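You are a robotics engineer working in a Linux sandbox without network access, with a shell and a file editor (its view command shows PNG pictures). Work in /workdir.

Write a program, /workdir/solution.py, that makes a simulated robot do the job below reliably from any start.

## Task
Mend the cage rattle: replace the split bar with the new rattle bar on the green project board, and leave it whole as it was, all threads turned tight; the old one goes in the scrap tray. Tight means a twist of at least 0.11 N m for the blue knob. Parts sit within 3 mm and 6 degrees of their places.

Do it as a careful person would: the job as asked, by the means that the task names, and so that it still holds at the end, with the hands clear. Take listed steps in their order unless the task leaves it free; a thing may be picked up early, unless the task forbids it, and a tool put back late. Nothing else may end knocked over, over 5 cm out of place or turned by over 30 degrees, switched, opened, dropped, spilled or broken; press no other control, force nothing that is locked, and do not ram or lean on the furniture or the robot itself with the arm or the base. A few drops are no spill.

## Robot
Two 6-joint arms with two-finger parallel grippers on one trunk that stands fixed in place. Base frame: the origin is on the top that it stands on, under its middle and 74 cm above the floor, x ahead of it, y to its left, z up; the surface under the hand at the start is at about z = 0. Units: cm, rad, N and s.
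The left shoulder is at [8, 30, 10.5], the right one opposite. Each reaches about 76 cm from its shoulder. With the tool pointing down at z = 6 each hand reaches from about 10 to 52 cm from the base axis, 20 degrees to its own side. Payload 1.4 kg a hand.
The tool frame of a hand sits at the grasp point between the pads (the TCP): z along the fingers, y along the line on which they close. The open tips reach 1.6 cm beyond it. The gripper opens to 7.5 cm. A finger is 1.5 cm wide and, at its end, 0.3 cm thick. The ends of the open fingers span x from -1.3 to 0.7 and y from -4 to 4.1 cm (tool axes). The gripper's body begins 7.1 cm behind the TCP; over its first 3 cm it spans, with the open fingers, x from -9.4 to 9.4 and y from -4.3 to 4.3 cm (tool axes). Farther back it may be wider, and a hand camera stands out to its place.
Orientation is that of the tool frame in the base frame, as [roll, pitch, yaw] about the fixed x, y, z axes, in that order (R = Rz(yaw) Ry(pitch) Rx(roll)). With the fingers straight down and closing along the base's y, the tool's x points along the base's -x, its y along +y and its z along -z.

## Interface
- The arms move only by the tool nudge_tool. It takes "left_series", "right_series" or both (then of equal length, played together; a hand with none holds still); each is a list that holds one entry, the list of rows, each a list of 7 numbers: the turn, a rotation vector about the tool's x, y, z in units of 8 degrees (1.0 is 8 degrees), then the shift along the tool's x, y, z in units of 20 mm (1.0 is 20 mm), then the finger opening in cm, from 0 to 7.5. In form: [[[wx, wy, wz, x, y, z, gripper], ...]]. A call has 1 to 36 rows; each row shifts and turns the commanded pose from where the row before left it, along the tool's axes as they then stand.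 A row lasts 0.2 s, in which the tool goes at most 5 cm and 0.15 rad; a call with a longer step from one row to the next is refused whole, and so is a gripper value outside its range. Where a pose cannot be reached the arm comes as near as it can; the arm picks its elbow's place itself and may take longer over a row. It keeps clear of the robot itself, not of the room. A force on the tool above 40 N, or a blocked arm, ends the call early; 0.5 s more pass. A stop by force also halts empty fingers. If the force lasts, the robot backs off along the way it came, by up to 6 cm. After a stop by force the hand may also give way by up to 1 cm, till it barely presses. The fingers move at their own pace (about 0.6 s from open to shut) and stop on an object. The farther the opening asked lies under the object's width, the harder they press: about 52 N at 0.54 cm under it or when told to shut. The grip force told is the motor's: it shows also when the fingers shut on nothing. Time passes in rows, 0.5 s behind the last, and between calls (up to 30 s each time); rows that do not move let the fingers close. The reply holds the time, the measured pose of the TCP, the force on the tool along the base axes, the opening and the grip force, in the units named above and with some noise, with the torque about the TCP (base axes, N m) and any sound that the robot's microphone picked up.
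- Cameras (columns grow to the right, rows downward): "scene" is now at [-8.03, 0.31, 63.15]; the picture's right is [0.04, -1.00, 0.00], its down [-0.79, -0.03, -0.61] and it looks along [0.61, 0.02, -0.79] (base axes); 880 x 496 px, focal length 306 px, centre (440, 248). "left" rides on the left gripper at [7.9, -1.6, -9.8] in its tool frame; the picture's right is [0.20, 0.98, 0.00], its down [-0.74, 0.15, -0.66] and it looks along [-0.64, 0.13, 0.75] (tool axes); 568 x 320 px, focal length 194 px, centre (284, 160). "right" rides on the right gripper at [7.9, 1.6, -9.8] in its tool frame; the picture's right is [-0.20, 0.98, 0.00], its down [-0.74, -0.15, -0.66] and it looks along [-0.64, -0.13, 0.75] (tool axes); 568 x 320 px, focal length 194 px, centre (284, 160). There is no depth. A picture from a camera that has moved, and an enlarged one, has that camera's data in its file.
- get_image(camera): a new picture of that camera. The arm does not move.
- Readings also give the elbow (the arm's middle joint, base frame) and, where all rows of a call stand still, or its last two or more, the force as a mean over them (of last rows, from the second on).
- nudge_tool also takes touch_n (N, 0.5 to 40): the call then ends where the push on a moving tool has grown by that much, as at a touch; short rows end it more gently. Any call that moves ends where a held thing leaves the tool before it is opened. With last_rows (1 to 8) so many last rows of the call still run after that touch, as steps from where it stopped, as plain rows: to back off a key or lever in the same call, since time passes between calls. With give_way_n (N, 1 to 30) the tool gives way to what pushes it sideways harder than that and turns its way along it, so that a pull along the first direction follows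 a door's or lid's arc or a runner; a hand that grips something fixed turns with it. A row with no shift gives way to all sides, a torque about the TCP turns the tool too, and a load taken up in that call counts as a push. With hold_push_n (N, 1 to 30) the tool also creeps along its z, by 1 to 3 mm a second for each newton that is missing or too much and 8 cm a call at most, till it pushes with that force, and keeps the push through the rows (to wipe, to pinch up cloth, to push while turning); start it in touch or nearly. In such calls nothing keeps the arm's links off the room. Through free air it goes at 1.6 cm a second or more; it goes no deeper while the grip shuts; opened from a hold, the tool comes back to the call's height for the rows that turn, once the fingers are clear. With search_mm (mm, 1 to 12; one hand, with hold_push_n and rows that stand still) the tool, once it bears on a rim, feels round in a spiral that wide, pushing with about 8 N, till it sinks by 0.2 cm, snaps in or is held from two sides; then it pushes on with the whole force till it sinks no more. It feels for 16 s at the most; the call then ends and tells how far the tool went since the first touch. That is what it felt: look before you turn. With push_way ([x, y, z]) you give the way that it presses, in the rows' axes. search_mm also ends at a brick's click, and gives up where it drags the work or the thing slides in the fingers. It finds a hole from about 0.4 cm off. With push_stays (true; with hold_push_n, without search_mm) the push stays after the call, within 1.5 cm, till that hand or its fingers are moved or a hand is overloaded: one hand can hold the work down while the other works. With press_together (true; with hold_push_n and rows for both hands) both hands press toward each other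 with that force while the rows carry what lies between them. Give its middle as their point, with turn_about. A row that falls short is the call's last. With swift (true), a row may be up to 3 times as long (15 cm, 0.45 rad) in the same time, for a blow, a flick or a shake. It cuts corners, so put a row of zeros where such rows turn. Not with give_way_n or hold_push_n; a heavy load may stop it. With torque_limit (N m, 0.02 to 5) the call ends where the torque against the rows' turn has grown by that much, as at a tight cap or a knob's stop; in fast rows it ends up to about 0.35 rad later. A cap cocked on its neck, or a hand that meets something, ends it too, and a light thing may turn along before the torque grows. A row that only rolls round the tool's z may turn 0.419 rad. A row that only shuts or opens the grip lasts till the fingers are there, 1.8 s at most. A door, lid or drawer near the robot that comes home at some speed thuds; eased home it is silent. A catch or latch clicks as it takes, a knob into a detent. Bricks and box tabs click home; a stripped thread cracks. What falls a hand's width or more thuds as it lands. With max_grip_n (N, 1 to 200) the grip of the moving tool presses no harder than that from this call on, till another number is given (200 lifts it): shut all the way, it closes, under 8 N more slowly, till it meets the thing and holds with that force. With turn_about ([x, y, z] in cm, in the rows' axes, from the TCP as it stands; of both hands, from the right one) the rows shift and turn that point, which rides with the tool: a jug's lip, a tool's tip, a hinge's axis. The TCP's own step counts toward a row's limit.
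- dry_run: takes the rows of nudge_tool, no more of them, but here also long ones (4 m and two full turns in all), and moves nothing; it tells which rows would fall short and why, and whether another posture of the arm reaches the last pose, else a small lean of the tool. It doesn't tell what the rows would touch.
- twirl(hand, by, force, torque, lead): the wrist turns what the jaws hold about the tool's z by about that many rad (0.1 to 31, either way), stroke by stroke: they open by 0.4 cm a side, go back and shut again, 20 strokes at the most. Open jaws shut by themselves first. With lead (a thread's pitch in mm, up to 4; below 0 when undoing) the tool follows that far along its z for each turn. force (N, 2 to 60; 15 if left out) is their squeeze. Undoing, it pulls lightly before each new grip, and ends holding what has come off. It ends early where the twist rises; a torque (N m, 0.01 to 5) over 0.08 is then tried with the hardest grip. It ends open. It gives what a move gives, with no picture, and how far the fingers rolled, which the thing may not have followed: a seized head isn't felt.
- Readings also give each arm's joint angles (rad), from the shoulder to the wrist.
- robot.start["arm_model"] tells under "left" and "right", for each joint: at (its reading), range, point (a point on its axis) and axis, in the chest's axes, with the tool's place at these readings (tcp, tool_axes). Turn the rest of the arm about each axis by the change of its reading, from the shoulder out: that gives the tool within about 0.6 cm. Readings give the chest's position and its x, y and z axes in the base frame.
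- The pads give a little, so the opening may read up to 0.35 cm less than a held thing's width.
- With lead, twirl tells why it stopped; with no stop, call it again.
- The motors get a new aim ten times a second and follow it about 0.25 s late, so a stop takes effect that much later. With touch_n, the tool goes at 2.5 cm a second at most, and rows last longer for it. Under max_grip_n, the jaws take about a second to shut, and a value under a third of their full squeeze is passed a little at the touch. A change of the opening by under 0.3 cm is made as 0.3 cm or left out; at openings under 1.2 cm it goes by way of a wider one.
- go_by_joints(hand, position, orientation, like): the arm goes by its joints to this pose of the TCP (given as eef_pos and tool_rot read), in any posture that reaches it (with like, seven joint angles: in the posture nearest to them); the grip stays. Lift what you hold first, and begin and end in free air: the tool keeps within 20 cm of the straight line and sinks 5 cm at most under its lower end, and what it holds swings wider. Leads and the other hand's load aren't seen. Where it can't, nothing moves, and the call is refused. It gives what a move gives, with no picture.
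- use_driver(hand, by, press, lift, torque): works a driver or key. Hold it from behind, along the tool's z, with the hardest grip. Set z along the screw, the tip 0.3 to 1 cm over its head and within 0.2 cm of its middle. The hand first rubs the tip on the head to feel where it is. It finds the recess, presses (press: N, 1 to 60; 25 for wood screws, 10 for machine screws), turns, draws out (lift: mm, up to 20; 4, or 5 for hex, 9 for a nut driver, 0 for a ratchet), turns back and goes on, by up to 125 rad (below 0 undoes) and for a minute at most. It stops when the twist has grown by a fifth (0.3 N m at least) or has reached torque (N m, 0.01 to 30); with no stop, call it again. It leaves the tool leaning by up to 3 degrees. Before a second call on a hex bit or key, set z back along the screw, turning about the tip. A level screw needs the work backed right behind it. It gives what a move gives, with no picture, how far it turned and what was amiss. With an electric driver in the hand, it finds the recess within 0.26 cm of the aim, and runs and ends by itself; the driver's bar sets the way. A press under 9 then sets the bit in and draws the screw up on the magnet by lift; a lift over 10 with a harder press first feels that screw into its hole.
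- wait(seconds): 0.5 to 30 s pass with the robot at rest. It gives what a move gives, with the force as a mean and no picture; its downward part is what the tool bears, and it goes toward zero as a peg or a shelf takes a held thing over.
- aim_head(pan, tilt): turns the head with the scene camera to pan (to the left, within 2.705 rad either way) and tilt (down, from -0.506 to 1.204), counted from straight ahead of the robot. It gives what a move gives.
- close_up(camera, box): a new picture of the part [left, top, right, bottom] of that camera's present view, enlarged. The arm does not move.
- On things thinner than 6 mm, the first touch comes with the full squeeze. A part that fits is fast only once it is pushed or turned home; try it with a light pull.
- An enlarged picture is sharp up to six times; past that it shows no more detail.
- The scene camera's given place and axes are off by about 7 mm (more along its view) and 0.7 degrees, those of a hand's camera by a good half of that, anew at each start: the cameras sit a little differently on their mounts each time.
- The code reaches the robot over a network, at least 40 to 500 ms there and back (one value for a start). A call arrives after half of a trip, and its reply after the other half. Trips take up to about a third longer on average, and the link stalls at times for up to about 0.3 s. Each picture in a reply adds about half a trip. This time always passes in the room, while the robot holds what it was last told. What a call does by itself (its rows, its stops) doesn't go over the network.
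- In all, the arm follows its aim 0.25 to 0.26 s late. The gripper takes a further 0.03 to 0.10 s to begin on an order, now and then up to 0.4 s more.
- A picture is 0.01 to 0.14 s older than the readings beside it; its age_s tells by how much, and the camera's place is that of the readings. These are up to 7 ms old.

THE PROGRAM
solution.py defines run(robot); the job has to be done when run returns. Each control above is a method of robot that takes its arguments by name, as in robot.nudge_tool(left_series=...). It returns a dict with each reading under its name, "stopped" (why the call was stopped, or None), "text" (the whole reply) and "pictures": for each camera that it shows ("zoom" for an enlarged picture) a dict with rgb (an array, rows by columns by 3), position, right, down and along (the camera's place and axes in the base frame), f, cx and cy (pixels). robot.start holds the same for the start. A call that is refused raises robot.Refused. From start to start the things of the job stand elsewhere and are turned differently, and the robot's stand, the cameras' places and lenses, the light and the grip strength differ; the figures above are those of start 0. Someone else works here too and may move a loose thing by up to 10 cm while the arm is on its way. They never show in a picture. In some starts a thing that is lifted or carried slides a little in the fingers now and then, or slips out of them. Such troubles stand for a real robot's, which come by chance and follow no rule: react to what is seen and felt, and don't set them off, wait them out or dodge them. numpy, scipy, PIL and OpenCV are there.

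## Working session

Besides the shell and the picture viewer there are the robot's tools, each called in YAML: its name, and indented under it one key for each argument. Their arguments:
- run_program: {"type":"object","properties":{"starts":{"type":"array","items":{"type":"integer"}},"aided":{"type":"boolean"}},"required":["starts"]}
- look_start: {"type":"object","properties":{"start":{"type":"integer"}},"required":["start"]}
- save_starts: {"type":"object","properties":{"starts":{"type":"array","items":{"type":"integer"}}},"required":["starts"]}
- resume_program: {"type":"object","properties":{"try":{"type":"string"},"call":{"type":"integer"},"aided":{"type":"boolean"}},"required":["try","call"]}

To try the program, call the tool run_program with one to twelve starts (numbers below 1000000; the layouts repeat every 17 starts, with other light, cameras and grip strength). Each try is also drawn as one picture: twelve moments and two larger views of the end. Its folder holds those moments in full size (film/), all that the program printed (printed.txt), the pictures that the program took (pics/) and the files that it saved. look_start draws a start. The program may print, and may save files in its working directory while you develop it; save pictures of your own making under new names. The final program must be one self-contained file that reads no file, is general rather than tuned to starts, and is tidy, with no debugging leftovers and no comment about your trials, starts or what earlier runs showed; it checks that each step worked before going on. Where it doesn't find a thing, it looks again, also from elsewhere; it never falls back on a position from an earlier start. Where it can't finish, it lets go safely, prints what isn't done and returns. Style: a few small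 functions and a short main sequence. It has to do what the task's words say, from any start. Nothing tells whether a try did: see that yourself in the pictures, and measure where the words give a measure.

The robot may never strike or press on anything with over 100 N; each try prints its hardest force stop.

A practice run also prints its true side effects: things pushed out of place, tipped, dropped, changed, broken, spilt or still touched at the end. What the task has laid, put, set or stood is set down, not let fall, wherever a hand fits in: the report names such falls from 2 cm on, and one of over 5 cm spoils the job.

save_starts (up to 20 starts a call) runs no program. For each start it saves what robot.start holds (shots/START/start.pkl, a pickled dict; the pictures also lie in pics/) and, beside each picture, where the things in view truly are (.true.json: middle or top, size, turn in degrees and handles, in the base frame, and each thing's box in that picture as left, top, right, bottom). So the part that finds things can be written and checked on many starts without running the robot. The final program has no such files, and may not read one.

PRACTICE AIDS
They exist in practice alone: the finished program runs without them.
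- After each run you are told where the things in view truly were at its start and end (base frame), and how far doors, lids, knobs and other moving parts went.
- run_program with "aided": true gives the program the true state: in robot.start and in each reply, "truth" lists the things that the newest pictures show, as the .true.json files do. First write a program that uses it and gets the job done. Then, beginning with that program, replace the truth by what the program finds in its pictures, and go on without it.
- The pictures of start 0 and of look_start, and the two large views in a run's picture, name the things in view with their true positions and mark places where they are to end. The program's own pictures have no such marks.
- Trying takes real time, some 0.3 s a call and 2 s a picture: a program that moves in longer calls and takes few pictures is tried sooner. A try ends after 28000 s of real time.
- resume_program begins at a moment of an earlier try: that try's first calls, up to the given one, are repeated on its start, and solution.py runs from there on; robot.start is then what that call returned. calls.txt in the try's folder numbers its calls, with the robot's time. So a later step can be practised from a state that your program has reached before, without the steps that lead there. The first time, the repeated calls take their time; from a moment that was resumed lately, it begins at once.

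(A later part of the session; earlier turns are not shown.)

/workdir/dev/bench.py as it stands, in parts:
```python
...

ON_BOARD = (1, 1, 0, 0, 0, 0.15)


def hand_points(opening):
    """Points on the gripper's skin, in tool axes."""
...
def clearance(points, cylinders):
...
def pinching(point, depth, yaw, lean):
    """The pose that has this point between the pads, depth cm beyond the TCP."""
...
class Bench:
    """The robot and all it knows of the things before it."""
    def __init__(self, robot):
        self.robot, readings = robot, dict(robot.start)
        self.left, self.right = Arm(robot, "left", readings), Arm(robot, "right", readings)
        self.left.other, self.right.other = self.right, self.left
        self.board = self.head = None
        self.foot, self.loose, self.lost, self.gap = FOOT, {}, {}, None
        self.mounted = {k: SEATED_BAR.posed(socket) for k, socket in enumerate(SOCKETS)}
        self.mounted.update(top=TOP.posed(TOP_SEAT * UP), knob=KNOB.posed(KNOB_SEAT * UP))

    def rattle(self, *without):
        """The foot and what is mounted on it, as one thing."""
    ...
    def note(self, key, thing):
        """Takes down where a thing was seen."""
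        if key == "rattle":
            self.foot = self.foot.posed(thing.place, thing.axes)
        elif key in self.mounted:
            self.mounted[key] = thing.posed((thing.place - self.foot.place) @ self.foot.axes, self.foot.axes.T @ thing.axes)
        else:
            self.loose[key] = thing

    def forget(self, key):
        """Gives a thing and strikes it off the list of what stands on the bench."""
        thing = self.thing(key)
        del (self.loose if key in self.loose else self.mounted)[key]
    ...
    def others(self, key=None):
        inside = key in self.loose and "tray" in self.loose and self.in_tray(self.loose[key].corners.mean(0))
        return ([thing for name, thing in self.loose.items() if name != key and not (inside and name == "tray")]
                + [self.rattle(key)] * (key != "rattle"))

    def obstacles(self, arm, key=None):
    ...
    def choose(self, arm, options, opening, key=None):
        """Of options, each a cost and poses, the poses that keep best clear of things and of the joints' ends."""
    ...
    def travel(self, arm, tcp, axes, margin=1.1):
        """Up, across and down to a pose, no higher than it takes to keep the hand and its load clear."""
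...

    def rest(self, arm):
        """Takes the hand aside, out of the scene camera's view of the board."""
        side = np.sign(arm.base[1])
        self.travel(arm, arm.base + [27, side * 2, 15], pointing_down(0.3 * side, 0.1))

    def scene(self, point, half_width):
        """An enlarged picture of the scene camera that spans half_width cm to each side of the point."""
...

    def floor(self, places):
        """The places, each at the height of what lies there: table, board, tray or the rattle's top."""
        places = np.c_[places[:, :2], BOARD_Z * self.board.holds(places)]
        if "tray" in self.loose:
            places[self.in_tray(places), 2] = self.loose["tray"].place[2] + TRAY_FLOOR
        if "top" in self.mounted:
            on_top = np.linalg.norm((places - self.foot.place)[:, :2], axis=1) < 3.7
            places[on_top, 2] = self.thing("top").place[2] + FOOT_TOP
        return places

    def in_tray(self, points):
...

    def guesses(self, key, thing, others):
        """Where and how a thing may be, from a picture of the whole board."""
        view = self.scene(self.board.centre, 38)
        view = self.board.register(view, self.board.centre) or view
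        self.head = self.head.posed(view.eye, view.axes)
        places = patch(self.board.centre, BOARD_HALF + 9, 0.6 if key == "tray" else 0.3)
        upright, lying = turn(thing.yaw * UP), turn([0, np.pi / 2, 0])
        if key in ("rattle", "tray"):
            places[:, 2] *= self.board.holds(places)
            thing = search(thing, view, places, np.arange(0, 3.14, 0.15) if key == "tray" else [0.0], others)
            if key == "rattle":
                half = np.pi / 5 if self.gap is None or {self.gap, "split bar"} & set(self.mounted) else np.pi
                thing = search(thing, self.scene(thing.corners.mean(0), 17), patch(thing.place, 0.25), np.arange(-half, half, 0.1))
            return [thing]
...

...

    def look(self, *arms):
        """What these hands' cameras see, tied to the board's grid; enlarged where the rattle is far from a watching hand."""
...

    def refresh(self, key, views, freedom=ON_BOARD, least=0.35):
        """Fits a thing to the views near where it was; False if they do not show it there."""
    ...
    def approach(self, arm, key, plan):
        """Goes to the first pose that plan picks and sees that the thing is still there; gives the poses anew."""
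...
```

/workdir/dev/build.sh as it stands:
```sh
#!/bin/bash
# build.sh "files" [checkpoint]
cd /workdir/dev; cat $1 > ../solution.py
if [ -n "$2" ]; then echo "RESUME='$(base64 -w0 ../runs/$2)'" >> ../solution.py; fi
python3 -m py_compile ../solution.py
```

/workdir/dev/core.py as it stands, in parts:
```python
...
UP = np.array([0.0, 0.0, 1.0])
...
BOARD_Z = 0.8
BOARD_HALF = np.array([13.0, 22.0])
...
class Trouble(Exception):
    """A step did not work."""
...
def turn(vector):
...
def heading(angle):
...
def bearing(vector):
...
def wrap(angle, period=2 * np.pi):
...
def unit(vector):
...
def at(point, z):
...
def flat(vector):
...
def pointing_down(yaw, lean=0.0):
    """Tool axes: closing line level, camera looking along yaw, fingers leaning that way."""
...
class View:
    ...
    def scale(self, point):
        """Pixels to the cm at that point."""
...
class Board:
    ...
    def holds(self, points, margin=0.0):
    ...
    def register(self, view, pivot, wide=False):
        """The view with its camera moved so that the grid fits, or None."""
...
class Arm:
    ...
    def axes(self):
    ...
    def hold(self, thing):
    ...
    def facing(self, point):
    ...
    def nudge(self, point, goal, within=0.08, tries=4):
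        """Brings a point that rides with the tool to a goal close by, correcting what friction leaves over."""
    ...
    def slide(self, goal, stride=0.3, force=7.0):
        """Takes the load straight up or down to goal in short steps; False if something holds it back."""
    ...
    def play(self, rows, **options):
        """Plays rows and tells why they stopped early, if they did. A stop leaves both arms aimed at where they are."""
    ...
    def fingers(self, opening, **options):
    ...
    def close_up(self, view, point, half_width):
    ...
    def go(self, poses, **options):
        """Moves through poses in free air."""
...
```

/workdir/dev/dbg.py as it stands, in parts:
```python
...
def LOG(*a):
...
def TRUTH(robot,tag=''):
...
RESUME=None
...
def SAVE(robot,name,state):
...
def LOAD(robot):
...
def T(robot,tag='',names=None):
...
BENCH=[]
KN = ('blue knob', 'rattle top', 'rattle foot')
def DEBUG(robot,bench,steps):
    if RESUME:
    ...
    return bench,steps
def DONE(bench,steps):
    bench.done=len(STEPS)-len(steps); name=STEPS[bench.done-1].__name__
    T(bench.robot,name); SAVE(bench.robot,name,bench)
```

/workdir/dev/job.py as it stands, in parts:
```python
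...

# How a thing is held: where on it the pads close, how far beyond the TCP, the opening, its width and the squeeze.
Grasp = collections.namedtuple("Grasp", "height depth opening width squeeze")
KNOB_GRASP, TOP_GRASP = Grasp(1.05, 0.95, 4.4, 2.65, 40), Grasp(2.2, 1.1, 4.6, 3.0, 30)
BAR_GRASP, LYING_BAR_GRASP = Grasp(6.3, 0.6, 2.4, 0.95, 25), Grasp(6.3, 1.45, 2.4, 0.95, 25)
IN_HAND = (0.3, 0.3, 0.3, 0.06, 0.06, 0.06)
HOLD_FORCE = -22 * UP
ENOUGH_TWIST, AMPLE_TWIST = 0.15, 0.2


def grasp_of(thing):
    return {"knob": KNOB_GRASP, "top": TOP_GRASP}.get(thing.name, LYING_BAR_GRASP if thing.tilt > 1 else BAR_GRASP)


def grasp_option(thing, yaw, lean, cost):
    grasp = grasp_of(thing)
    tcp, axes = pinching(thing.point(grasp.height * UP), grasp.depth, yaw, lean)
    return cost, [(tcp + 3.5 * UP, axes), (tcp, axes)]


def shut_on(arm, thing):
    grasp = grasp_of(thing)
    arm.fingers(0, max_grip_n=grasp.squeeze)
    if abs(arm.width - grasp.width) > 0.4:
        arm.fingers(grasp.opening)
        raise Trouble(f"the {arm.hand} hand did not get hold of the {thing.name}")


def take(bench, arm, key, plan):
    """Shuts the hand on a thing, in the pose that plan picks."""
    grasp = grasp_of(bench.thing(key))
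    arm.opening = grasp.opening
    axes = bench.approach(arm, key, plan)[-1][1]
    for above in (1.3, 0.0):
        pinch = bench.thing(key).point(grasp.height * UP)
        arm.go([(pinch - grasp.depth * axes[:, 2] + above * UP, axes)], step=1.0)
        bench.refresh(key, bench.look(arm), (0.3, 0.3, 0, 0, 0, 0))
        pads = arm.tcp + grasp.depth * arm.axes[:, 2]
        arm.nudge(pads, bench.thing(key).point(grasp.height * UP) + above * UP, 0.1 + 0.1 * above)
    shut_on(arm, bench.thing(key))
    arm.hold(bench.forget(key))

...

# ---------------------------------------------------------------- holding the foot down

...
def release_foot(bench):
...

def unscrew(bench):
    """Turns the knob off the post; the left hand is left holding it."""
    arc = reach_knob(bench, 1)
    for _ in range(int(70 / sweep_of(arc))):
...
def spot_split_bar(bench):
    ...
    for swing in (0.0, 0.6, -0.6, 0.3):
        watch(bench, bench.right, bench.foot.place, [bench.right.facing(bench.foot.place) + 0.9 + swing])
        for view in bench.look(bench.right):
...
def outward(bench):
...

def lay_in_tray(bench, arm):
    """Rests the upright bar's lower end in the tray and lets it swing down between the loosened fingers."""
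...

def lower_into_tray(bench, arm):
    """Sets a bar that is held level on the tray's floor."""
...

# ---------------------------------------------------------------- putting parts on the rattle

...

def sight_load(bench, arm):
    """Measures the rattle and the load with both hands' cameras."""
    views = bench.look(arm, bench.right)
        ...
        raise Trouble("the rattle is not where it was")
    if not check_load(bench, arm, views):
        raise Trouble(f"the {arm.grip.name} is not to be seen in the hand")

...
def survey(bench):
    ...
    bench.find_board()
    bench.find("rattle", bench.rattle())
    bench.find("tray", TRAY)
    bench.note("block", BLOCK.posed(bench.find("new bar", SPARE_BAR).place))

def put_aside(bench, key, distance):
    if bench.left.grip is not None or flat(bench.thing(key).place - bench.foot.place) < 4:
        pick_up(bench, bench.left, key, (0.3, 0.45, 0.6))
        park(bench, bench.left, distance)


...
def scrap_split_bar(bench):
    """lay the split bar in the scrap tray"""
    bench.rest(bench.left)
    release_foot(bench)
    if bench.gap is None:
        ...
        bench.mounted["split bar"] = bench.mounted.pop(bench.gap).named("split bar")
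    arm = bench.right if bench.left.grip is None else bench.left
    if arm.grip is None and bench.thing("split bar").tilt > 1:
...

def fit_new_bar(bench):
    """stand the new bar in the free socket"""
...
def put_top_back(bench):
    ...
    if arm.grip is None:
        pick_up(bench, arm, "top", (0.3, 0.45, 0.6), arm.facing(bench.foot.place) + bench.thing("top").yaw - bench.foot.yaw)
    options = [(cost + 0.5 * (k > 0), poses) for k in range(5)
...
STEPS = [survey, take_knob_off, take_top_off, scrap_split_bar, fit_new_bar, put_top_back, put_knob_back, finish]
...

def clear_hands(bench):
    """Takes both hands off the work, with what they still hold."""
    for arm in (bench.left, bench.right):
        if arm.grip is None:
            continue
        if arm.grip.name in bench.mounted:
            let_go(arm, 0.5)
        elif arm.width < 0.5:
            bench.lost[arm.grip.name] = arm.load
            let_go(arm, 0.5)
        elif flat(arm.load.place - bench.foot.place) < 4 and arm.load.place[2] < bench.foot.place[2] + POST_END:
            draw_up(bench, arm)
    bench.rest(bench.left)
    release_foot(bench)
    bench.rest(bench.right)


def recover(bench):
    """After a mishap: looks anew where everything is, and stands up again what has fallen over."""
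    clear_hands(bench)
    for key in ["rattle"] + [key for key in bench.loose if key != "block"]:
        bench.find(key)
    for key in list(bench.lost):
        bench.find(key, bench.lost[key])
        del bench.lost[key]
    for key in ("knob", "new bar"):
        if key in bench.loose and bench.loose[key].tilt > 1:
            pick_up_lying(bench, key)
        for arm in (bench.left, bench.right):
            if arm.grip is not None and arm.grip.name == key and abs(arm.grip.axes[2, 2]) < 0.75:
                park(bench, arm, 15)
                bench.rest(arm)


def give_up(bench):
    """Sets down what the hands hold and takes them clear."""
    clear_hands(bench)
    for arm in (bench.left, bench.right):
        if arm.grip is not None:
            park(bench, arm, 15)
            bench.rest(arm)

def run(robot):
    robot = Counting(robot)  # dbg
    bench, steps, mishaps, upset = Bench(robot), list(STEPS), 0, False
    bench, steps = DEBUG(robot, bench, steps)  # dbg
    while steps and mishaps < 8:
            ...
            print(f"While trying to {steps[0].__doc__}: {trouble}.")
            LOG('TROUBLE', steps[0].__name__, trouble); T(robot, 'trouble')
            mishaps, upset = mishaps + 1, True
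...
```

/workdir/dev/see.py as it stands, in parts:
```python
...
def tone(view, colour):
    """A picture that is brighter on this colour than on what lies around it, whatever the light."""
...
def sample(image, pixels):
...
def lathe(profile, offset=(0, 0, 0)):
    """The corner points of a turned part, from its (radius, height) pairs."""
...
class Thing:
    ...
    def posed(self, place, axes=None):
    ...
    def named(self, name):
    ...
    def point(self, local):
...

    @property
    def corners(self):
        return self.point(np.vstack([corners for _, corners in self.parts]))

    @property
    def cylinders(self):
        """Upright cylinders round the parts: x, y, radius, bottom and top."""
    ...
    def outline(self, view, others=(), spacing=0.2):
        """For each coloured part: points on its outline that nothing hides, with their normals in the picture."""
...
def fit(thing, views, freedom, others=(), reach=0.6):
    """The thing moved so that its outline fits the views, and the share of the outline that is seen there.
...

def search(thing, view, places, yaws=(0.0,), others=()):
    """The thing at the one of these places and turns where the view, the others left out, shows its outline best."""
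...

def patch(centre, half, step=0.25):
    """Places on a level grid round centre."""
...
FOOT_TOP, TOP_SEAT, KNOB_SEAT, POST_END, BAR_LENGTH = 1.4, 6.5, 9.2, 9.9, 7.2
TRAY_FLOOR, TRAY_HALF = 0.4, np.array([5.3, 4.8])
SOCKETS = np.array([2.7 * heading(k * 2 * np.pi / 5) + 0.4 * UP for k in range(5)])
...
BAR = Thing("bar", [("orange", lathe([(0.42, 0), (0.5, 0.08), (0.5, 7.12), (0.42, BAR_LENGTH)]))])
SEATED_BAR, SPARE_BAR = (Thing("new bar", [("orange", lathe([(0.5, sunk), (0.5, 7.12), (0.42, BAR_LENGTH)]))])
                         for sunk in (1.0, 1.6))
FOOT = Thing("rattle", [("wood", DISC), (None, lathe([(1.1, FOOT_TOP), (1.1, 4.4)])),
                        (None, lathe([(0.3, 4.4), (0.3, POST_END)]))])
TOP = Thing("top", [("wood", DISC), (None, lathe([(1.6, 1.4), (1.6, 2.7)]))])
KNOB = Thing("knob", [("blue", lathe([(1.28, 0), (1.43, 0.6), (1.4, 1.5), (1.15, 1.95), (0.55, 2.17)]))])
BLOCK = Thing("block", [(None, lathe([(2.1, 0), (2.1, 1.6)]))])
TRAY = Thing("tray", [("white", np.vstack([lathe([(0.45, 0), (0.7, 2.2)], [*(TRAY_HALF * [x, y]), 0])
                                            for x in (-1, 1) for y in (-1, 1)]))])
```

```bash
cd /workdir/dev; for f in core see bench job dbg; do cp $f.py ${f}_v5.py; done; python3 - <<'E'
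s=open('see.py').read()
a=s.index('def search('); b=s.index('def patch(')
s=s[:a]+'''def search(poses, views, places, others=()):
    """Each pose of a thing at the one of the places where the views, the others left out, show its outline best; the best first."""
    masks, found = [np.zeros(view.rgb.shape[:2], np.float32) for view in views], []
    for (view, mask), other in itertools.product(zip(views, masks), others):
        for _, corners in other.parts:
            cv2.fillConvexPoly(mask, cv2.convexHull(np.int32(view.pixels(other.point(corners)))), np.nan)
    images = [tone(view, poses[0].parts[0][0]) + mask for view, mask in zip(views, masks)]
    for pose in poses:
        middle, scores = places.mean(0), []
        for view, image in zip(views, images):
            for _, points, normals in pose.posed(pose.place + middle).outline(view, spacing=0.6):
                pixels, gap = view.pixels(points - middle + places[:, None]), 0.22 * view.scale(middle) * normals
                scores.append(np.clip(np.nan_to_num(sample(image, pixels - gap) - sample(image, pixels + gap)), -0.6, 0.6))
        score = np.hstack(scores).mean(1)
        found.append((score.max(), pose.posed(pose.place + places[np.argmax(score)])))
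    return [thing for _, thing in sorted(found, key=lambda pair: -pair[0])]


def resting(thing, tilts=(0,), step=7):
    """The ways a thing may rest with its middle over the origin: at these tilts, turned in steps (rad)."""
    poses = [thing.posed((0, 0, 0), turn(yaw * UP) @ turn([0, tilt, 0]))
             for tilt in tilts for yaw in np.arange(0, 6.28 if np.sin(tilt) > 0.1 else 0.01, step)]
    return [pose.posed(-at(pose.middle, pose.corners[:, 2].min())) for pose in poses]


def bore_seen(knob, view):
    """Above zero if the view shows the knob's dark bore where this pose has it, below zero if it ought to and does not."""
    rings = [view.pixels(knob.point(lathe([(radius, 0)]))) for radius in (0.15, 0.7)]
    if knob.axes[:, 2] @ unit(knob.place - view.eye) < 0.3 or not np.mean(sample(tone(view, "blue"), rings[1])) > 0.6:
        return 0.0
    inner, outer = (np.median(sample(view.rgb[..., 2].astype(np.float32), ring)) for ring in rings)
    return 0.8 - inner / outer


'''+s[b:]
s=s.replace('''    @property
    def cylinders(self):''','''    @property
    def middle(self):
        return (self.corners.min(0) + self.corners.max(0)) / 2

    @property
    def cylinders(self):''')
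open('see.py','w').write(s)

b=open('bench.py').read()
i=b.index('    def guesses(self'); k=b.index('    def look(self')
b=b[:i]+'''    def overview(self):
        """The whole board in the scene camera, whose pose is tied to the grid anew."""
        view = self.scene(self.board.centre, 38)
        view = self.board.register(view, self.board.centre) or view
        self.head = self.head.posed(view.eye, view.axes)
        return view

    def sought(self, thing, others):
        """Where on or round the board the scene camera shows an upright thing."""
        places = patch(self.board.centre, BOARD_HALF + 9, 0.6 if thing.name == "tray" else 0.3)
        places[:, 2] *= self.board.holds(places)
        yaws = np.arange(0, 3.14, 0.15) if thing.name == "tray" else [thing.yaw]
        thing = search([thing.posed((0, 0, 0), turn(yaw * UP)) for yaw in yaws], [self.overview()], places, others)[0]
        if thing.name != "rattle":
            return thing
        half = np.pi / 5 if self.gap is None or {self.gap, "split bar"} & set(self.mounted) else np.pi
        poses = [thing.posed((0, 0, 0), turn((thing.yaw + yaw) * UP)) for yaw in np.arange(-half, half, 0.1)]
        return search(poses, [self.scene(thing.middle, 17)], patch(thing.place, 0.25))[0]

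    def find(self, key, model=None):
        """Looks for a thing with the scene camera: where it was, then all over, then with the hands aside."""
        thing, others = model or self.thing(key), [other for other in self.others(key) if other.name != "tray"]
        for attempt in range(model is not None, 3):
            if attempt and not model and key not in ("rattle", "tray"):
                return self.examine(key)
            if attempt == 2:
                self.rest(self.left, self.right)
            guess = self.sought(thing, others) if attempt else thing
            seen, share = fit(guess, [self.scene(guess.middle, 17)], ON_BOARD, others)
            LOG('find', key, attempt, seen.place, 'yaw %.1f' % np.degrees(seen.yaw), seen.axes[:, 2], round(share, 2))
            if share > 0.55:
                return self.note(key, seen)
        raise Trouble(f"the {key} is not to be seen")

    def watch(self, arm, point, yaws):
        """Puts the hand where its camera looks at the point along one of these headings."""
        options = [(abs(slant) + 0.1 * abs(wrap(yaw - arm.facing(point))) + 0.02 * back,
                    [(at(point, 13) - back * heading(yaw + slant), pointing_down(yaw + slant, 0.7))])
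                   for yaw in yaws for slant in np.arange(-0.9, 0.91, 0.15) for back in (15, 19)]
        if arm.grip is None:
            arm.opening = 7.5
        self.travel(arm, *self.choose(arm, options, arm.opening)[0])

    def all_round(self, point, half_width):
        """Enlarged views of a point from the scene camera and, from both sides, from the hands."""
        self.rest(self.left, self.right)
        views = [self.scene(point, half_width)]
        for arm in (self.left, self.right):
            self.watch(arm, point, [-1.5 * np.sign(arm.base[1])])
            views += [arm.close_up(view, point, half_width * view.scale(point)) for view in self.look(arm)]
        self.rest(self.left, self.right)
        return views

    def homes(self, key):
        """The poses of a part that has dropped back on the post or into a hole."""
        if key in ("knob", "top"):
            thing, heights = (KNOB, [KNOB_SEAT + 0.6]) if key == "knob" else (TOP, [TOP_SEAT, TOP_SEAT + 1.1])
            return [thing.posed(self.foot.point(height * UP)) for height in heights]
        socket = [] if self.gap is None else [SEATED_BAR.posed(self.foot.point(SOCKETS[self.gap]))]
        return socket + [SPARE_BAR.posed(self.loose["block"].place)]

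    def examine(self, key):
        """Looks for a part that is not where it was, also behind the rattle, and tells how it lies."""
        model, tilts, step = RESTING[key]
        others = [other for other in self.others(key) if other.name != "tray"]
        rough = resting(model, (0, np.pi / 2) if model is BAR else (0,), 0.17)
        self.rest(self.left, self.right)
        for behind in (False, True):
            views = self.all_round(self.foot.place + 3 * UP, 17) if behind else [self.overview()]
            places = patch(self.foot.place, 11, 0.3) if behind else patch(self.board.centre, BOARD_HALF + 12, 0.3)
            spot = search(rough, views, self.floor(places), others)[0].middle
            views = views if behind else self.all_round(spot, 11)
            guesses = search(resting(model, tilts, step), views, self.floor(patch(spot, 2.7, 0.3)), others)[:30]
            fits = [fit(guess, views, FALLEN, others) for guess in self.homes(key) + guesses]
            merits = [share - 0.03 * (thing.tilt > 0.3) + sum(bore_seen(thing, view) for view in views if key == "knob")
                      for thing, share in fits]
            thing, share = fits[np.argmax(merits)]
            for i in np.argsort(merits)[::-1][:4]: LOG('examine', key, behind, fits[i][0].place, fits[i][0].axes[:, 2], round(fits[i][1], 2), round(merits[i], 2))
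            DUMP(key, views, others, spot, self)  # dbg
            if share > 0.4:
                return self.note(key, thing.posed(thing.place, np.eye(3) if thing.tilt < 0.1 else thing.axes).named(key))
        raise Trouble(f"the {key} is not to be seen")

'''+b[k:]
b=b.replace('''ON_BOARD = (1, 1, 0, 0, 0, 0.15)
''','''ON_BOARD, FALLEN = (1, 1, 0, 0, 0, 0.15), (0.3, 0.3, 0.15, 0.05, 0.05, 0.05)
# How a part may come to rest: its shape, its tilts and the steps in which its turn is sought.
RESTING = {"knob": (KNOB, (0, np.pi / 2, np.pi), 0.26), "top": (TOP, (0, 0.2, 0.45), 0.5),
           **dict.fromkeys(("new bar", "split bar"), (BAR, (0, 0.35, 0.65, 0.9, 1.15, 1.37, np.pi / 2), 0.13))}
''')
b=b.replace('''    def rest(self, arm):
        """Takes the hand aside, out of the scene camera's view of the board."""
        side = np.sign(arm.base[1])
        self.travel(arm, arm.base + [27, side * 2, 15], pointing_down(0.3 * side, 0.1))
''','''    def rest(self, *arms):
        """Takes the hands aside, out of the scene camera's view of the board."""
        for arm in arms:
            side = np.sign(arm.base[1])
            if np.linalg.norm(arm.tcp - arm.base - [27, side * 2, 15]) > 1.5:
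                self.travel(arm, arm.base + [27, side * 2, 15], pointing_down(0.3 * side, 0.1))
''')
b=b.replace('''        else:
            self.loose[key] = thing

''','''        else:
            self.loose[key] = thing
        return thing

''')
b=b.replace("self.loose[key].corners.mean(0)","self.loose[key].middle")
b=b.replace("self.foot, self.loose, self.lost, self.gap = FOOT, {}, {}, None","self.foot, self.loose, self.lost, self.gap = FOOT, {}, [], None")
open('bench.py','w').write(b)
E
```

```text
(no output)
```

```bash
cd /workdir/dev; python3 - <<'E'
b=open('bench.py').read()
i=b.index('    def sought(self'); k=b.index('    def watch(self')
b=b[:i]+'''    def sought(self, key, poses, others):
        """Where on or round the board the scene camera shows a thing in one of these poses."""
        places = self.floor(patch(self.board.centre, BOARD_HALF + 9, 0.6 if key == "tray" else 0.3), key)
        thing = search(poses, [self.overview()], places, others)[0]
        if key != "rattle":
            return thing
        half = np.pi / 5 if self.gap is None or {self.gap, "split bar"} & set(self.mounted) else np.pi
        poses = [thing.posed((0, 0, 0), turn((thing.yaw + yaw) * UP)) for yaw in np.arange(-half, half, 0.1)]
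        return search(poses, [self.scene(thing.middle, 17)], patch(thing.place, 0.25))[0]

    def find(self, key, poses=None):
        """Looks for a thing with the scene camera: where it was, unless poses to seek are given, then all over."""
        others = [other for other in self.others(key) if other.name != "tray"]
        for attempt in range(poses is not None, 3):
            if attempt and not poses and key in RESTING:
                return self.examine(key)
            if attempt == 2:
                self.rest(self.left, self.right)
            poses = poses or attempt and (TRAY_POSES if key == "tray" else [self.rattle().posed((0, 0, 0))])
            guess = self.sought(key, poses, others) if attempt else self.thing(key)
            thing, share = fit(guess, [self.scene(guess.middle, 17)], ON_BOARD, others)
            LOG('find', key, attempt, thing.place, 'yaw %.1f' % np.degrees(thing.yaw), thing.axes[:, 2], round(share, 2))
            if share > 0.55:
                return self.note(key, thing.named(key))
        raise Trouble(f"the {key} is not to be seen")

'''+b[k:]
b=b.replace('''    def floor(self, places):
        """The places, each at the height of what lies there: table, board, tray or the rattle's top."""
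        places = np.c_[places[:, :2], BOARD_Z * self.board.holds(places)]
        if "tray" in self.loose:
            places[self.in_tray(places), 2] = self.loose["tray"].place[2] + TRAY_FLOOR
        if "top" in self.mounted:
''','''    def floor(self, places, key):
        """The places, each at the height where that thing would lie there: on table, board, tray or the rattle's top."""
        places = np.c_[places[:, :2], BOARD_Z * self.board.holds(places)]
        if key in RESTING:
            places[self.in_tray(places), 2] = self.loose["tray"].place[2] + TRAY_FLOOR
        if key == "knob" and "top" in self.mounted:
''')
b=b.replace("self.floor(places), others)[0].middle","self.floor(places, key), others)[0].middle").replace("self.floor(patch(spot, 2.7, 0.3))","self.floor(patch(spot, 2.7, 0.3), key)")
b=b.replace("if share > 0.4:\n                return self.note(key, thing.posed","if share > 0.35:\n                return self.note(key, thing.posed")
b=b.replace('''RESTING = {"knob"''','''RESTING = {"knob"''').replace('''np.pi / 2), 0.13))}
''','''np.pi / 2), 0.13))}
TRAY_POSES = [TRAY.posed((0, 0, 0), turn(yaw * UP)) for yaw in np.arange(0, np.pi, 0.15)]
''')
open('bench.py','w').write(b)

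j=open('job.py').read()
i=j.index('# How a thing is held'); k=j.index('# ---------------------------------------------------------------- holding the foot down')
j=j[:i]+'''# How a thing is held: where on it the pads close, how far beyond the TCP, the opening, its width and the squeeze.
Grasp = collections.namedtuple("Grasp", "height depth opening width squeeze")
KNOB_GRASP, TOP_GRASP = Grasp(1.05, 0.95, 4.4, 2.65, 40), Grasp(2.2, 1.1, 4.6, 3.0, 30)
BAR_GRASP, LYING_BAR_GRASP = Grasp(6.3, 0.6, 2.4, 0.95, 25), Grasp(6.3, 1.45, 2.4, 0.95, 25)
IN_HAND, AT_KNOWN_HEIGHT = (0.3, 0.3, 0.3, 0.06, 0.06, 0.06), (0.3, 0.3, 0, 0.06, 0.06, 0.06)
HOLD_FORCE = -22 * UP
ENOUGH_TWIST, AMPLE_TWIST = 0.15, 0.2


def grasp_of(thing):
    return {"knob": KNOB_GRASP, "top": TOP_GRASP}.get(thing.name, LYING_BAR_GRASP if thing.tilt > 1 else BAR_GRASP)


def grasp_poses(thing, yaw, lean, lower=0.0):
    """The hand over a thing and round it, that much lower on it than usual."""
    grasp = grasp_of(thing)
    tcp, axes = pinching(thing.point((grasp.height - lower) * UP), grasp.depth, yaw, lean)
    return [(tcp + 3.5 * UP, axes), (tcp, axes)]


def shut_on(arm, thing):
    grasp = grasp_of(thing)
    arm.fingers(0, max_grip_n=grasp.squeeze)
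    if abs(arm.width - grasp.width) > 0.4:
        arm.fingers(grasp.opening)
        raise Trouble(f"the {arm.hand} hand did not get hold of the {thing.name}")


def take(bench, arm, key, plan):
    """Shuts the hand on a thing, in the pose that plan picks, and draws it up."""
    arm.opening = grasp_of(bench.thing(key)).opening
    tcp, axes = bench.approach(arm, key, plan)[-1]
    thing, depth = bench.thing(key), grasp_of(bench.thing(key)).depth
    pinch = (tcp + depth * axes[:, 2] - thing.place) @ thing.axes[:, 2] * UP
    for above in (1.3, 0.0):
        arm.go([(bench.thing(key).point(pinch) - depth * axes[:, 2] + above * UP, axes)], step=1.0)
        bench.refresh(key, bench.look(arm), (0.3, 0.3, 0, 0, 0, 0))
        arm.nudge(arm.tcp + depth * arm.axes[:, 2], bench.thing(key).point(pinch) + above * UP, 0.1 + 0.1 * above)
    shut_on(arm, bench.thing(key))
    arm.hold(bench.forget(key))
    draw_up(bench, arm)


def draw_up(bench, arm):
    """Lifts the load straight up till it is clear of its hole or of the post."""
    load, bar = arm.load, "bar" in arm.load.name
    on_post = not bar and flat(load.place - bench.foot.place) < 1.5
    rise = bench.foot.place[2] + POST_END + 0.7 - load.place[2] if on_post else 2.2 if bar else 1.0
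    if rise > 0 and not arm.slide(load.place + rise * UP, stride=0.5):
        raise Trouble(f"the {load.name} does not come off")


def pick_up(bench, arm, key, leans, best_yaw=None):
    """Takes a thing from above, after standing it up if it has fallen over. The first of the leans is preferred."""
    def plan():
        thing = bench.thing(key)
        if thing.tilt > 0.1:
            raise Trouble(f"the {key} has fallen over")
        facing = arm.facing(thing.place)
        options = [(0.1 * abs(yaw - facing) + 0.3 * abs(lean - leans[0]) + (0.4 * abs(wrap(yaw - best_yaw)) if best_yaw else 0),
                    grasp_poses(thing, yaw, lean)) for yaw in facing + np.arange(-1.65, 1.66, 0.15) for lean in leans]
        return bench.choose(arm, options, grasp_of(thing).opening, key)

    take(bench, arm, key, plan)


def pick_up_fallen(bench, key):
    """Takes a thing that has fallen over, the fingers leaning toward its lower end if they can; gives the arm that holds it."""
    def plan():
        thing, options = bench.thing(key), {}
        ways = [thing] + [thing.posed(thing.point(BAR_LENGTH * UP), thing.axes @ turn([np.pi, 0, 0]))] * ("bar" in key)
        for way, lower in itertools.product(ways, (0, 0.9, 1.8) if "bar" in key else (0,)):
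            yaws = np.arange(0, 6.28, 0.3) if way.tilt > 2.6 else bearing(way.axes[:, 2]) + np.array([0, np.pi])
            for yaw, lean in itertools.product(yaws, (0.65, 0.5, 0.3, 0.1, -0.1)):
                poses = grasp_poses(way, yaw, lean, lower)
                askew = np.arccos(-poses[0][1][:, 2] @ way.axes[:, 2])
                options[id(poses)] = way, (0.8 * askew + 0.1 * lower + 0.05 * abs(wrap(yaw - arm.facing(way.place))), poses)
        poses = bench.choose(arm, [option for _, option in options.values()], grasp_of(thing).opening, key)
        bench.note(key, options[id(poses)][0])
        return poses

    for arm in sorted((bench.left, bench.right), key=lambda arm: flat(bench.thing(key).place - arm.base)):
        try:
            plan()
        except Trouble:
            continue
        take(bench, arm, key, plan)
        return arm
    raise Trouble(f"neither hand can get at the fallen {key}")


def check_load(bench, arm, views, freedom=IN_HAND):
    """Measures how the thing sits in the hand; it may have slid or swung between the pads."""
    before, pads = arm.load, arm.tcp + arm.axes[:, 2]
    if arm.width < 0.5:
        raise Trouble(f"the {before.name} has slipped out of the {arm.hand} hand")
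    if not views:
        return False
    thing, share = fit(before, views, freedom, bench.others())
    for angle, sag in itertools.product((0, -0.15, 0.15, -0.3, 0.3), (0, 0.6)) if share < 0.55 else ():
        swing = turn(angle * arm.axes[:, 1])
        other, better = fit(before.posed(pads + swing @ (before.place - pads) - sag * UP, swing @ before.axes),
                            views, IN_HAND, bench.others())
        thing, share = (other, better) if better > share + 0.12 else (thing, share)
    LOG('  load', thing.name, thing.place, 'd', thing.place - before.place, 'axis', np.degrees(thing.axes[:2, 2]), 'share %.2f' % share)
    if share > 0.3:
        arm.hold(thing)
    return share > 0.3


def righted(arm):
    """Tool axes that have the load upright, or as nearly so as leaves it lower than the gripper."""
    load = arm.load
    spin = load.tilt * unit(np.cross(load.axes[:, 2] - (load.tilt > 2.6) * arm.axes[:, 2], UP) + 1e-9)
    turned = (turn(share * spin) @ arm.axes for share in np.arange(1, 0, -0.02))
    skin = hand_points(0)[hand_points(0)[:, 2] < -3]
    return next((axes for axes in turned if (skin @ axes[2]).min() > (arm.grip.corners @ axes[2]).min() + 0.8), arm.axes)


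def let_go(arm, rise):
    thing, arm.grip = arm.load, None
    arm.fingers(grasp_of(thing).opening)
    arm.go([(arm.tcp + rise * UP, arm.axes)], step=1.0)


def on_floor(arm, spot, axes):
    """Where the TCP is when the load, with the tool turned so, rests on that spot."""
    corners = arm.grip.corners @ axes.T
    return spot - corners[corners[:, 2] < corners[:, 2].min() + 0.05].mean(0) * UP - at(corners.mean(0), 0)


def park(bench, arm, distance):
    """Stands the load on a free spot of the board, about that far from the rattle, near the hand that needs it next."""
    name, cylinders, options, upright = arm.load.name, bench.obstacles(arm), [], righted(arm)
    user = bench.right if name == "split bar" else bench.left
    radius, yaw = (3.7 if name == "top" else 1.5), bearing(upright[:, 1]) - np.pi / 2
    for spot in patch(bench.board.centre, BOARD_HALF[1], 2.0):
        if (bench.board.holds(spot, radius + 0.7) and flat(spot - user.base) > 23
                and clearance(np.array([spot + UP]), cylinders) > radius + 3):
            for swing in np.arange(-2, 2.01, 0.5):
                axes = turn((arm.facing(spot) + swing - yaw) * UP) @ upright
                inward = (axes @ arm.grip.axes[:, 2]) @ heading(user.facing(spot))
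                cost = 0.05 * (abs(flat(spot - bench.foot.place) - distance) + 0.8 * flat(spot - user.base) + abs(swing)) + 0.3 * inward
                options.append((cost, [(on_floor(arm, spot, axes) + z * UP, axes) for z in (1.5, 0, 4)]))
    bench.travel(arm, *bench.choose(arm, options, grasp_of(arm.load).opening + 1.5)[0])
    check_load(bench, arm, bench.look(arm))
    axes = righted(arm)
    tcp = on_floor(arm, at(arm.load.middle, BOARD_Z), axes)
    arm.go([(tcp + 0.5 * UP, axes)], step=1.0)
    arm.slide(tcp + axes @ arm.grip.place - 0.15 * UP, stride=0.2, force=6)
    load = arm.load
    T(bench.robot, 'parked')
    bench.note(name, load.posed(at(load.place, BOARD_Z), turn(load.yaw * UP)))
    let_go(arm, 4.0)
    if load.tilt > 0.4 or not bench.refresh(name, bench.look(arm), least=0.6):
        bench.examine(name)


'''+j[k:]
j=j.replace("watch(bench, bench.right, ","bench.watch(bench.right, ")
i=j.index('def lower_into_tray'); k=j.index('# ---------------------------------------------------------------- putting parts on the rattle')
j=j[:i]+j[k:]
j=j.replace('''def sight_load(bench, arm):''','''def sight_load(bench, arm, freedom=IN_HAND):''').replace('''    if not check_load(bench, arm, views):
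''','''    if not check_load(bench, arm, views, freedom):
''')
j=j.replace('''    sight_load(bench, arm)
    LOG('HOME\'''','''    sight_load(bench, arm, AT_KNOWN_HEIGHT)
    LOG('HOME\'''')
j=j.replace('''    bench.find("rattle", bench.rattle())
    bench.find("tray", TRAY)
    bench.note("block", BLOCK.posed(bench.find("new bar", SPARE_BAR).place))''','''    bench.find("rattle", [bench.rattle()])
    bench.find("tray", TRAY_POSES)
    bench.note("block", BLOCK.posed(bench.find("new bar", [SPARE_BAR]).place))''')
j=j.replace('''    if bench.left.grip is not None or flat(bench.thing(key).place - bench.foot.place) < 4:
        pick_up(bench, bench.left, key, (0.3, 0.45, 0.6))
        park(bench, bench.left, distance)
''','''    if flat(bench.thing(key).place - bench.foot.place) < 7:
        pick_up(bench, bench.left, key, (0.3, 0.45, 0.6))
        park(bench, bench.left, distance)
''')
j=j.replace('''        unscrew(bench)
    put_aside(bench, "knob", 22)''','''        unscrew(bench)
        park(bench, bench.left, 22)
    put_aside(bench, "knob", 22)''')
i=j.index('    arm = bench.right if bench.left.grip is None else bench.left'); k=j.index('def fit_new_bar')
j=j[:i]+'''    if scrapped(bench):
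        return
    pick_up(bench, arm, "split bar", (0.75, 0.6, 0.45, 0.3, 0.15))
    if flat(arm.load.place - bench.foot.place) < 4:
        bench.travel(arm, arm.tcp + 3.5 * outward(bench), arm.axes, margin=0.5)
    check_load(bench, arm, bench.look(arm))
    lay_in_tray(bench, arm)
    bench.note("split bar", arm.load)
    let_go(arm, 7.0)
    bench.rest(arm)
    bench.find("split bar", resting(BAR, [np.pi / 2], 0.17))
    if not scrapped(bench):
        raise Trouble("the split bar is not in the tray")


'''+j[k:]
j=j.replace('''    """lay the split bar in the scrap tray"""
    bench.rest(bench.left)''','''    """lay the split bar in the scrap tray"""
    arm = bench.right
    bench.rest(bench.left)''')
j=j.replace('''def lay_in_tray(bench, arm):''','''def scrapped(bench):
    bar = bench.thing("split bar")
    return bar.tilt > 1.4 and bench.in_tray(bar.point([UP, (BAR_LENGTH - 1) * UP])).all()


def lay_in_tray(bench, arm):''')
j=j.replace('''    if arm.grip is None:
        pick_up(bench, arm, "top", (0.3, 0.45, 0.6), arm.facing''','''    pick_up(bench, arm, "top", (0.3, 0.45, 0.6), arm.facing''')
i=j.index('def clear_hands'); k=j.index('def run(robot)')
j=j[:i]+'''def clear_hands(bench):
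    """Takes both hands off the work, with what they still carry."""
    for arm in (bench.left, bench.right):
        if arm.grip is None:
            continue
        if arm.grip.name in bench.mounted:
            let_go(arm, 0.5)
        elif arm.width < 0.5:
            bench.lost.append(arm.grip.name)
            let_go(arm, 0.5)
        elif flat(arm.load.place - bench.foot.place) < 4 and arm.load.place[2] < bench.foot.place[2] + POST_END:
            draw_up(bench, arm)
    bench.rest(bench.left)
    release_foot(bench)
    bench.rest(bench.right)


def put_down(bench):
    """Takes the hands clear, looks anew where everything is and sets down what they carry."""
    clear_hands(bench)
    bench.overview()
    for key in ["rattle"] + [key for key in bench.loose if key != "block"]:
        bench.find(key)
    for arm in (bench.left, bench.right):
        if arm.grip is not None:
            park(bench, arm, 15)
            bench.rest(arm)


def recover(bench):
    """After a mishap: finds what was dropped and stands up what has fallen over; a knob on its head takes two turns."""
    put_down(bench)
    while bench.lost:
        bench.examine(bench.lost[0])
        bench.lost.pop(0)
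    for key, _ in itertools.product(RESTING, range(3)):
        if key in bench.loose and bench.loose[key].tilt > 0.1 and not (key == "split bar" and scrapped(bench)):
            arm = pick_up_fallen(bench, key)
            park(bench, arm, 15)
            bench.rest(arm)


'''+j[k:]
j=j.replace("            give_up(bench)\n","            put_down(bench)\n")
j=j.replace("    bench, steps = DEBUG(robot, bench, steps)  # dbg","    bench, steps, upset = DEBUG(robot, bench, steps)  # dbg")
j=j.replace("LOG('TROUBLE', steps[0].__name__, trouble); T(robot, 'trouble')","LOG('TROUBLE', steps[0].__name__, trouble); T(robot, 'trouble'); SAVE(robot, f'trouble{mishaps}', bench)")
open('job.py','w').write(j)

d=open('dbg.py').read()
i=d.index('def DEBUG('); k=d.index('def DONE(')
d=d[:i]+'''PATCH=None; DROPS=[]; STOP=None; UPSET=False; DUMPS=[]
def DUMP(key,views,others,spot,bench):
    DUMPS.append(1)
    t=T(bench.robot,'examined',('blue knob','split bar','rattle bar','rattle top') if 0 else None)
    with open(f'dump{len(DUMPS)}.pkl','wb') as f: pickle.dump(dict(key=key,views=[(v.rgb,v.f,v.middle,v.eye,v.axes) for v in views],others=[(o.name,o.parts,o.place,o.axes) for o in others],spot=spot,truth=t,board=(bench.board.centre,bench.board.axes)),f)
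def DEBUG(robot,bench,steps):
    global STEPS
    if RESUME:
        bench=LOAD(robot); steps=steps[getattr(bench,'done',0):]
        bench.left.other,bench.right.other=bench.right,bench.left
        bench.lost=list(bench.lost)
        bench.left.reply.update(robot.start)
    if PATCH: PATCH(bench)
    if STOP: steps=steps[:STOP]
    BENCH.append(bench)
    plain=Bench.travel
    def travel(self,arm,tcp,axes,margin=1.1):
        if not(DROPS and arm.grip is not None and arm.grip.name==DROPS[0][0]): return plain(self,arm,tcp,axes,margin)
        name,where,lean,yaw,speed=DROPS.pop(0)
        A=turn(yaw*UP)@arm.axes@turn([0,-lean,0])
        plain(self,arm,self.foot.place+np.array(where,float)-A@arm.grip.place,A)
        v=A.T@np.array(speed,float)*0.1
        arm.play([[0,0,0,*v,0]]*2+[[0,0,0,*v,5]]*3+[[0]*6+[5]]*3)
        arm.play([[0,0,0,*(A.T@UP),5]]*2); arm.fingers(0); arm.aimed=arm.angles
        raise Trouble('debug drop')
    Bench.travel=travel
    return bench,steps,UPSET
'''+d[k:]
d=d.replace("bench.done=len(STEPS)-len(steps); name=STEPS[bench.done-1].__name__","bench.done=getattr(bench,'done',0)+1; name=STEPS[bench.done-1].__name__")
open('dbg.py','w').write(d)
open('build.sh','w').write('''#!/bin/bash
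# build.sh [checkpoint] [python snippet]
cd /workdir/dev; cat core.py see.py bench.py dbg.py job.py > ../solution.py
if [ -n "$1" ]; then echo "RESUME='$(base64 -w0 ../runs/$1)'" >> ../solution.py; fi
echo "$2" >> ../solution.py
python3 -m py_compile ../solution.py; python3 -m pyflakes ../solution.py 2>/dev/null | head
''')
E
cd ..; grep -n "" runs/042_start7/calls.txt | sed -n '205,225p' | cut -c1-150; grep -n "t 353.7\|t 354.9" runs/042_start7/log.txt | cut -c1-50; grep -n "353.7\|354.9" runs/042_start7/calls.txt | cut -c1-120
```

```text
205:205 344.8 s nudge_tool
206:206 346.0 s nudge_tool
207:207 347.3 s nudge_tool
208:208 348.5 s nudge_tool
209:209 348.6 s get_image
210:210 348.9 s get_image
211:211 350.3 s nudge_tool
212:212 353.7 s nudge_tool
213:213 353.8 s get_image
214:214 354.9 s nudge_tool
215:215 356.1 s nudge_tool
216:216 359.1 s nudge_tool
217:217 362.2 s nudge_tool
218:218 365.8 s nudge_tool
219:219 365.9 s close_up
220:220 366.2 s close_up
221:221 366.4 s close_up
222:222 366.6 s close_up
223:223 368.0 s close_up
224:224 368.2 s close_up
225:225 368.4 s close_up
333:l t 353.7 p [32.07 12.34 13.91] yaw -5 z [ 0.2
336:l t 354.9 p [32.08 12.34 13.91] yaw -5 z [ 0.2
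212:212 353.7 s nudge_tool
214:214 354.9 s nudge_tool
```

```bash
cd /workdir; dev/build.sh 042_start7/ck_survey.pkl '
def PATCH(b):
    b.mounted.pop("knob"); b.lost=["knob"]; b.right.opening=0; b.left.opening=4.4
    b.left.aimed=b.left.angles; b.right.aimed=b.right.angles; b.robot.n=212
UPSET=True; STOP=1'
```

```text
(no output)
```

resume_program:
  try: "042_start7"
  call: 212
  aided: true

```text
start 7: the program ran to its end; ended at 482 s after 75 calls; force stops 0; side effects: none; picture: runs/044_start7/film.png
truly, at the start (base frame, cm): rattle bar middle [39.3, 4.6, 4.8], turned 90.0 degrees; rattle bar middle [36.3, 3.6, 4.8], turned 90.0 degrees; rattle bar middle [36.3, 0.4, 4.8], turned 90.0 degrees; rattle bar middle [38.5, 15.0, 4.4], turned 90.0 degrees; rattle top middle [38.5, 2.0, 8.7], turned 90.0 degrees; blue knob middle [38.5, 2.0, 11.1], turned 90.0 degrees; split bar middle [41.2, 2.0, 4.8], turned 90.0 degrees; rattle scrap top [38.5, -12.5, 1.2], turned 90.0 degrees; scrap tray middle [38.5, -12.5, 1.9], turned 90.0 degrees; pink t-shirt middle [23.9, 50.7, 3.2], its own corners (two of the hem, then the upper outer ends) [[34.1, 53.4, 0.2], [25.2, 54.9, 0.1], [16.6, 57.9, 0.3], [27.7, 41.4, 0.1]], the middle of its top edge [14.3, 47.3, 0.9], 23% lying open; rattle foot middle [38.5, 2.0, 5.7], turned 90.0 degrees; green project board middle [38.5, 2.0, 1.2], turned 90.0 degrees
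truly, at the end (base frame, cm): red rattle ring middle [38.1, 2.1, 3.0], turned 96.0 degrees; yellow rattle ring middle [38.1, 2.1, 4.5], turned 96.0 degrees; rattle bar middle [38.6, 4.6, 4.8], turned 101.0 degrees; rattle bar middle [35.7, 3.3, 4.8], turned 100.0 degrees; rattle bar middle [36.1, 0.1, 4.8], turned 96.0 degrees; rattle bar middle [38.7, 15.3, 4.4], turned 91.0 degrees; rattle top middle [38.1, 2.0, 8.7], turned 96.0 degrees; blue knob middle [28.4, 13.8, 1.9], turned -54.0 degrees; rattle scrap top [38.6, -12.2, 1.2], turned 90.0 degrees; pink t-shirt middle [23.9, 50.7, 3.2], its own corners (two of the hem, then the upper outer ends) [[34.1, 53.4, 0.2], [25.2, 54.9, 0.1], [16.6, 57.9, 0.3], [27.7, 41.4, 0.1]], the middle of its top edge [14.3, 47.3, 0.9], 23% lying open; scrap tray middle [38.6, -12.2, 1.9], turned 90.0 degrees; rattle foot middle [38.1, 2.0, 5.7], turned 97.0 degrees; green project board middle [38.6, 2.3, 1.2], turned 90.0 degrees
The rattle is mended, its knob is tight and the split bar lies in the scrap tray.
```

```bash
cd /workdir; cat > dev/rec.sh <<'E'
#!/bin/bash
# rec.sh run [thing regex]
n=${2:-blue knob}
grep -E "^(examine|TRUTH (examined|parked|trouble)|TROUBLE|choose|  load|find|CHECKPOINT|HOME)" /workdir/runs/$1/log.txt | sed -E 's/ +/ /g; s/\[ /[/g; s/np.float64//g; s/array//g' | sed -E "s/^(TRUTH [a-z]+).*($n \[[^]]*\] y-?[0-9]+ t[0-9]+).*/\1 \2/" | cut -c1-${3:-150}
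E
chmod +x dev/rec.sh; dev/rec.sh 044_start7
```

```text
find rattle 0 [37.79 1.71 0.8 ] yaw 6.0 [0. 0. 1.] 0.95
find tray 0 [38.36 -12.43 0.8 ] yaw -0.3 [0. 0. 1.] 0.72
find new bar 0 [38.28 14.99 0.8 ] yaw 0.0 [0. 0. 1.] 1.0
choose left None (6.76, 0.29, (0.39)) [(([37.51, 22.86, 13. ]), -86, (0.7))]
choose right None (4.37, 0.66, (0.36)) [(([37.51, -7.07, 13. ]), 86, (0.7))]
examine knob False [38.21 7.74 3.02] [-0. -0. -1.] 0.99 1.68
examine knob False [39.06 7.96 2.16] [-0.97 -0.24 -0. ] 0.92 0.89
examine knob False [39.08 7.73 2.16] [-1. 0.02 0. ] 0.88 0.85
examine knob False [38.3 7.77 1.12] [-0. -0.01 1. ] 0.82 0.82
TRUTH examined blue knob [38.27 7.69 1.9 ] y32 t180
choose left knob (0.41, 0.86, (2.04)) [(([38.15, 8.31, 6.23]), -85, (0.65)), (([38.15, 8.31, 2.73]), -85, (0.65))]
choose left knob (0.41, 0.86, (2.04)) [(([38.15, 8.31, 6.23]), -85, (0.65)), (([38.15, 8.31, 2.73]), -85, (0.65))]
choose left None (5.01, 0.29, (1.18)) [(([27.96, 13.36, 4.63]), -122, (0.61)), (([27.96, 13.36, 3.13]), -122, (0.61)), (([27.96, 13.36, 7.13]), -122, 
 load knob [27.48 12.7 3.77] d [-0.25 -0.25 -0.21] axis [28.68 46.59] share 0.73
TRUTH parked blue knob [27.77 13.29 2.2 ] y-28 t106
choose left None (12.72, 0.14, (0.68)) [(([22.34, 26.98, 13. ]), -69, (0.7))]
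choose right None (3.69, 0.84, (0.34)) [(([26.71, -1.97, 13. ]), 86, (0.7))]
examine knob False [26.89 12.06 2.13] [0.53 0.85 -0.02] 0.97 1.46
examine knob False [26.74 12.15 2.11] [0.67 0.74 -0. ] 0.95 1.4
examine knob False [27.07 11.95 2.14] [0.31 0.95 -0.02] 0.86 0.93
examine knob False [28.1 13.28 2.12] [-0.86 -0.51 -0.01] 0.81 0.78
TRUTH examined blue knob [27.47 12.99 2.1 ] y-34 t90
choose left knob (2.41, 0.29, (0.82)) [(([27.74, 13.44, 6.36]), -122, (0.65)), (([27.74, 13.44, 2.86]), -122, (0.65))]
choose left knob (2.41, 0.29, (0.82)) [(([27.74, 13.44, 6.36]), -122, (0.65)), (([27.74, 13.44, 2.86]), -122, (0.65))]
choose left None (4.86, 0.28, (1.19)) [(([28.09, 13.4 , 4.4 ]), -122, (0.62)), (([28.09, 13.4 , 2.9 ]), -122, (0.62)), (([28.09, 13.4 , 6.9 ]), -122, 
 load knob [28.28 13.64 2.48] d [-0.13 0.01 -0.15] axis [9.4 15.95] share 0.83
TRUTH parked blue knob [28.37 13.89 2.2 ] y-54 t16
CHECKPOINT take_knob_off 287
```

```bash
cd /workdir; python3 - <<'E'
j=open('dev/job.py').read()
j=j.replace('''    put_down(bench)
    while bench.lost:
''','''    put_down(bench)
    bench.lost += ["knob"] * ("knob" in bench.loose and "top" in bench.mounted)
    while bench.lost:
''')
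open('dev/job.py','w').write(j)
E
dev/build.sh 042_start1/ck_scrap_split_bar.pkl '
DROPS=[("new bar",(3.5,5.5,3),0.15,0,(4,-10,0))]; STOP=1'
```

```text
(no output)
```

resume_program:
  try: "042_start1"
  call: 283
  aided: true

```text
start 1: the program ran to its end; ended at 1295 s after 356 calls; force stops 0; side effects: none; picture: runs/045_start1/film.png
truly, at the start (base frame, cm): rattle bar middle [31.3, -1.4, 4.8], turned 90.0 degrees; rattle bar middle [31.3, -4.6, 4.8], turned 90.0 degrees; rattle bar middle [33.5, 10.0, 4.4], turned 90.0 degrees; rattle top middle [33.5, -3.0, 8.7], turned 90.0 degrees; blue knob middle [33.5, -3.0, 11.1], turned 90.0 degrees; rattle scrap top [33.5, -17.5, 1.2], turned 90.0 degrees; scrap tray middle [33.5, -17.5, 1.9], turned 90.0 degrees; pink t-shirt middle [18.9, 45.7, 3.2], its own corners (two of the hem, then the upper outer ends) [[29.1, 48.4, 0.2], [20.2, 49.9, 0.1], [11.6, 52.9, 0.3], [22.7, 36.4, 0.1]], the middle of its top edge [9.3, 42.3, 0.9], 23% lying open; rattle foot middle [33.5, -3.0, 5.7], turned 90.0 degrees; green project board middle [33.5, -3.0, 1.2], turned 90.0 degrees
truly, at the end (base frame, cm): red rattle ring middle [33.9, -2.9, 3.0], turned 94.0 degrees; yellow rattle ring middle [33.9, -2.9, 4.5], turned 94.0 degrees; rattle bar middle [34.6, -0.4, 4.8], turned 95.0 degrees; rattle bar middle [31.7, -1.5, 4.8], turned 100.0 degrees; rattle bar middle [31.9, -4.6, 4.8], turned 99.0 degrees; rattle bar middle [34.9, -5.4, 4.8], turned 105.0 degrees; rattle bar middle [38.6, 10.0, 1.3], turned -15.0 degrees; rattle top middle [26.2, 5.0, 2.1], turned 138.0 degrees; blue knob middle [23.8, 15.1, 1.9], turned 39.0 degrees; split bar middle [33.3, -18.1, 1.7], turned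 113.0 degrees; rattle scrap top [33.8, -17.6, 1.2], turned 90.0 degrees; scrap tray middle [33.8, -17.6, 1.9], turned 90.0 degrees; pink t-shirt middle [18.9, 45.7, 3.2], its own corners (two of the hem, then the upper outer ends) [[29.1, 48.4, 0.2], [20.2, 49.9, 0.1], [11.6, 52.9, 0.3], [22.7, 36.4, 0.1]], the middle of its top edge [9.3, 42.3, 0.9], 23% lying open; rattle foot middle [33.9, -2.9, 5.7], turned 94.0 degrees; green project board middle [33.8, -3.1, 1.2], turned 90.0 degrees
While trying to stand the new bar in the free socket: debug drop.
While trying to stand the new bar in the free socket: the new bar has fallen over.
While trying to stand the new bar in the free socket: the left arm was stopped on its way (out of reach).
While trying to stand the new bar in the free socket: the left arm was stopped on its way (out of reach).
While trying to stand the new bar in the free socket: the new bar has fallen over.
While trying to stand the new bar in the free socket: the left arm was stopped on its way (out of reach).
While trying to stand the new bar in the free socket: the new bar has fallen over.
While trying to stand the new bar in the free socket: the left arm was stopped on its way (out of reach).
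Not done: stand the new bar in the free socket.
```

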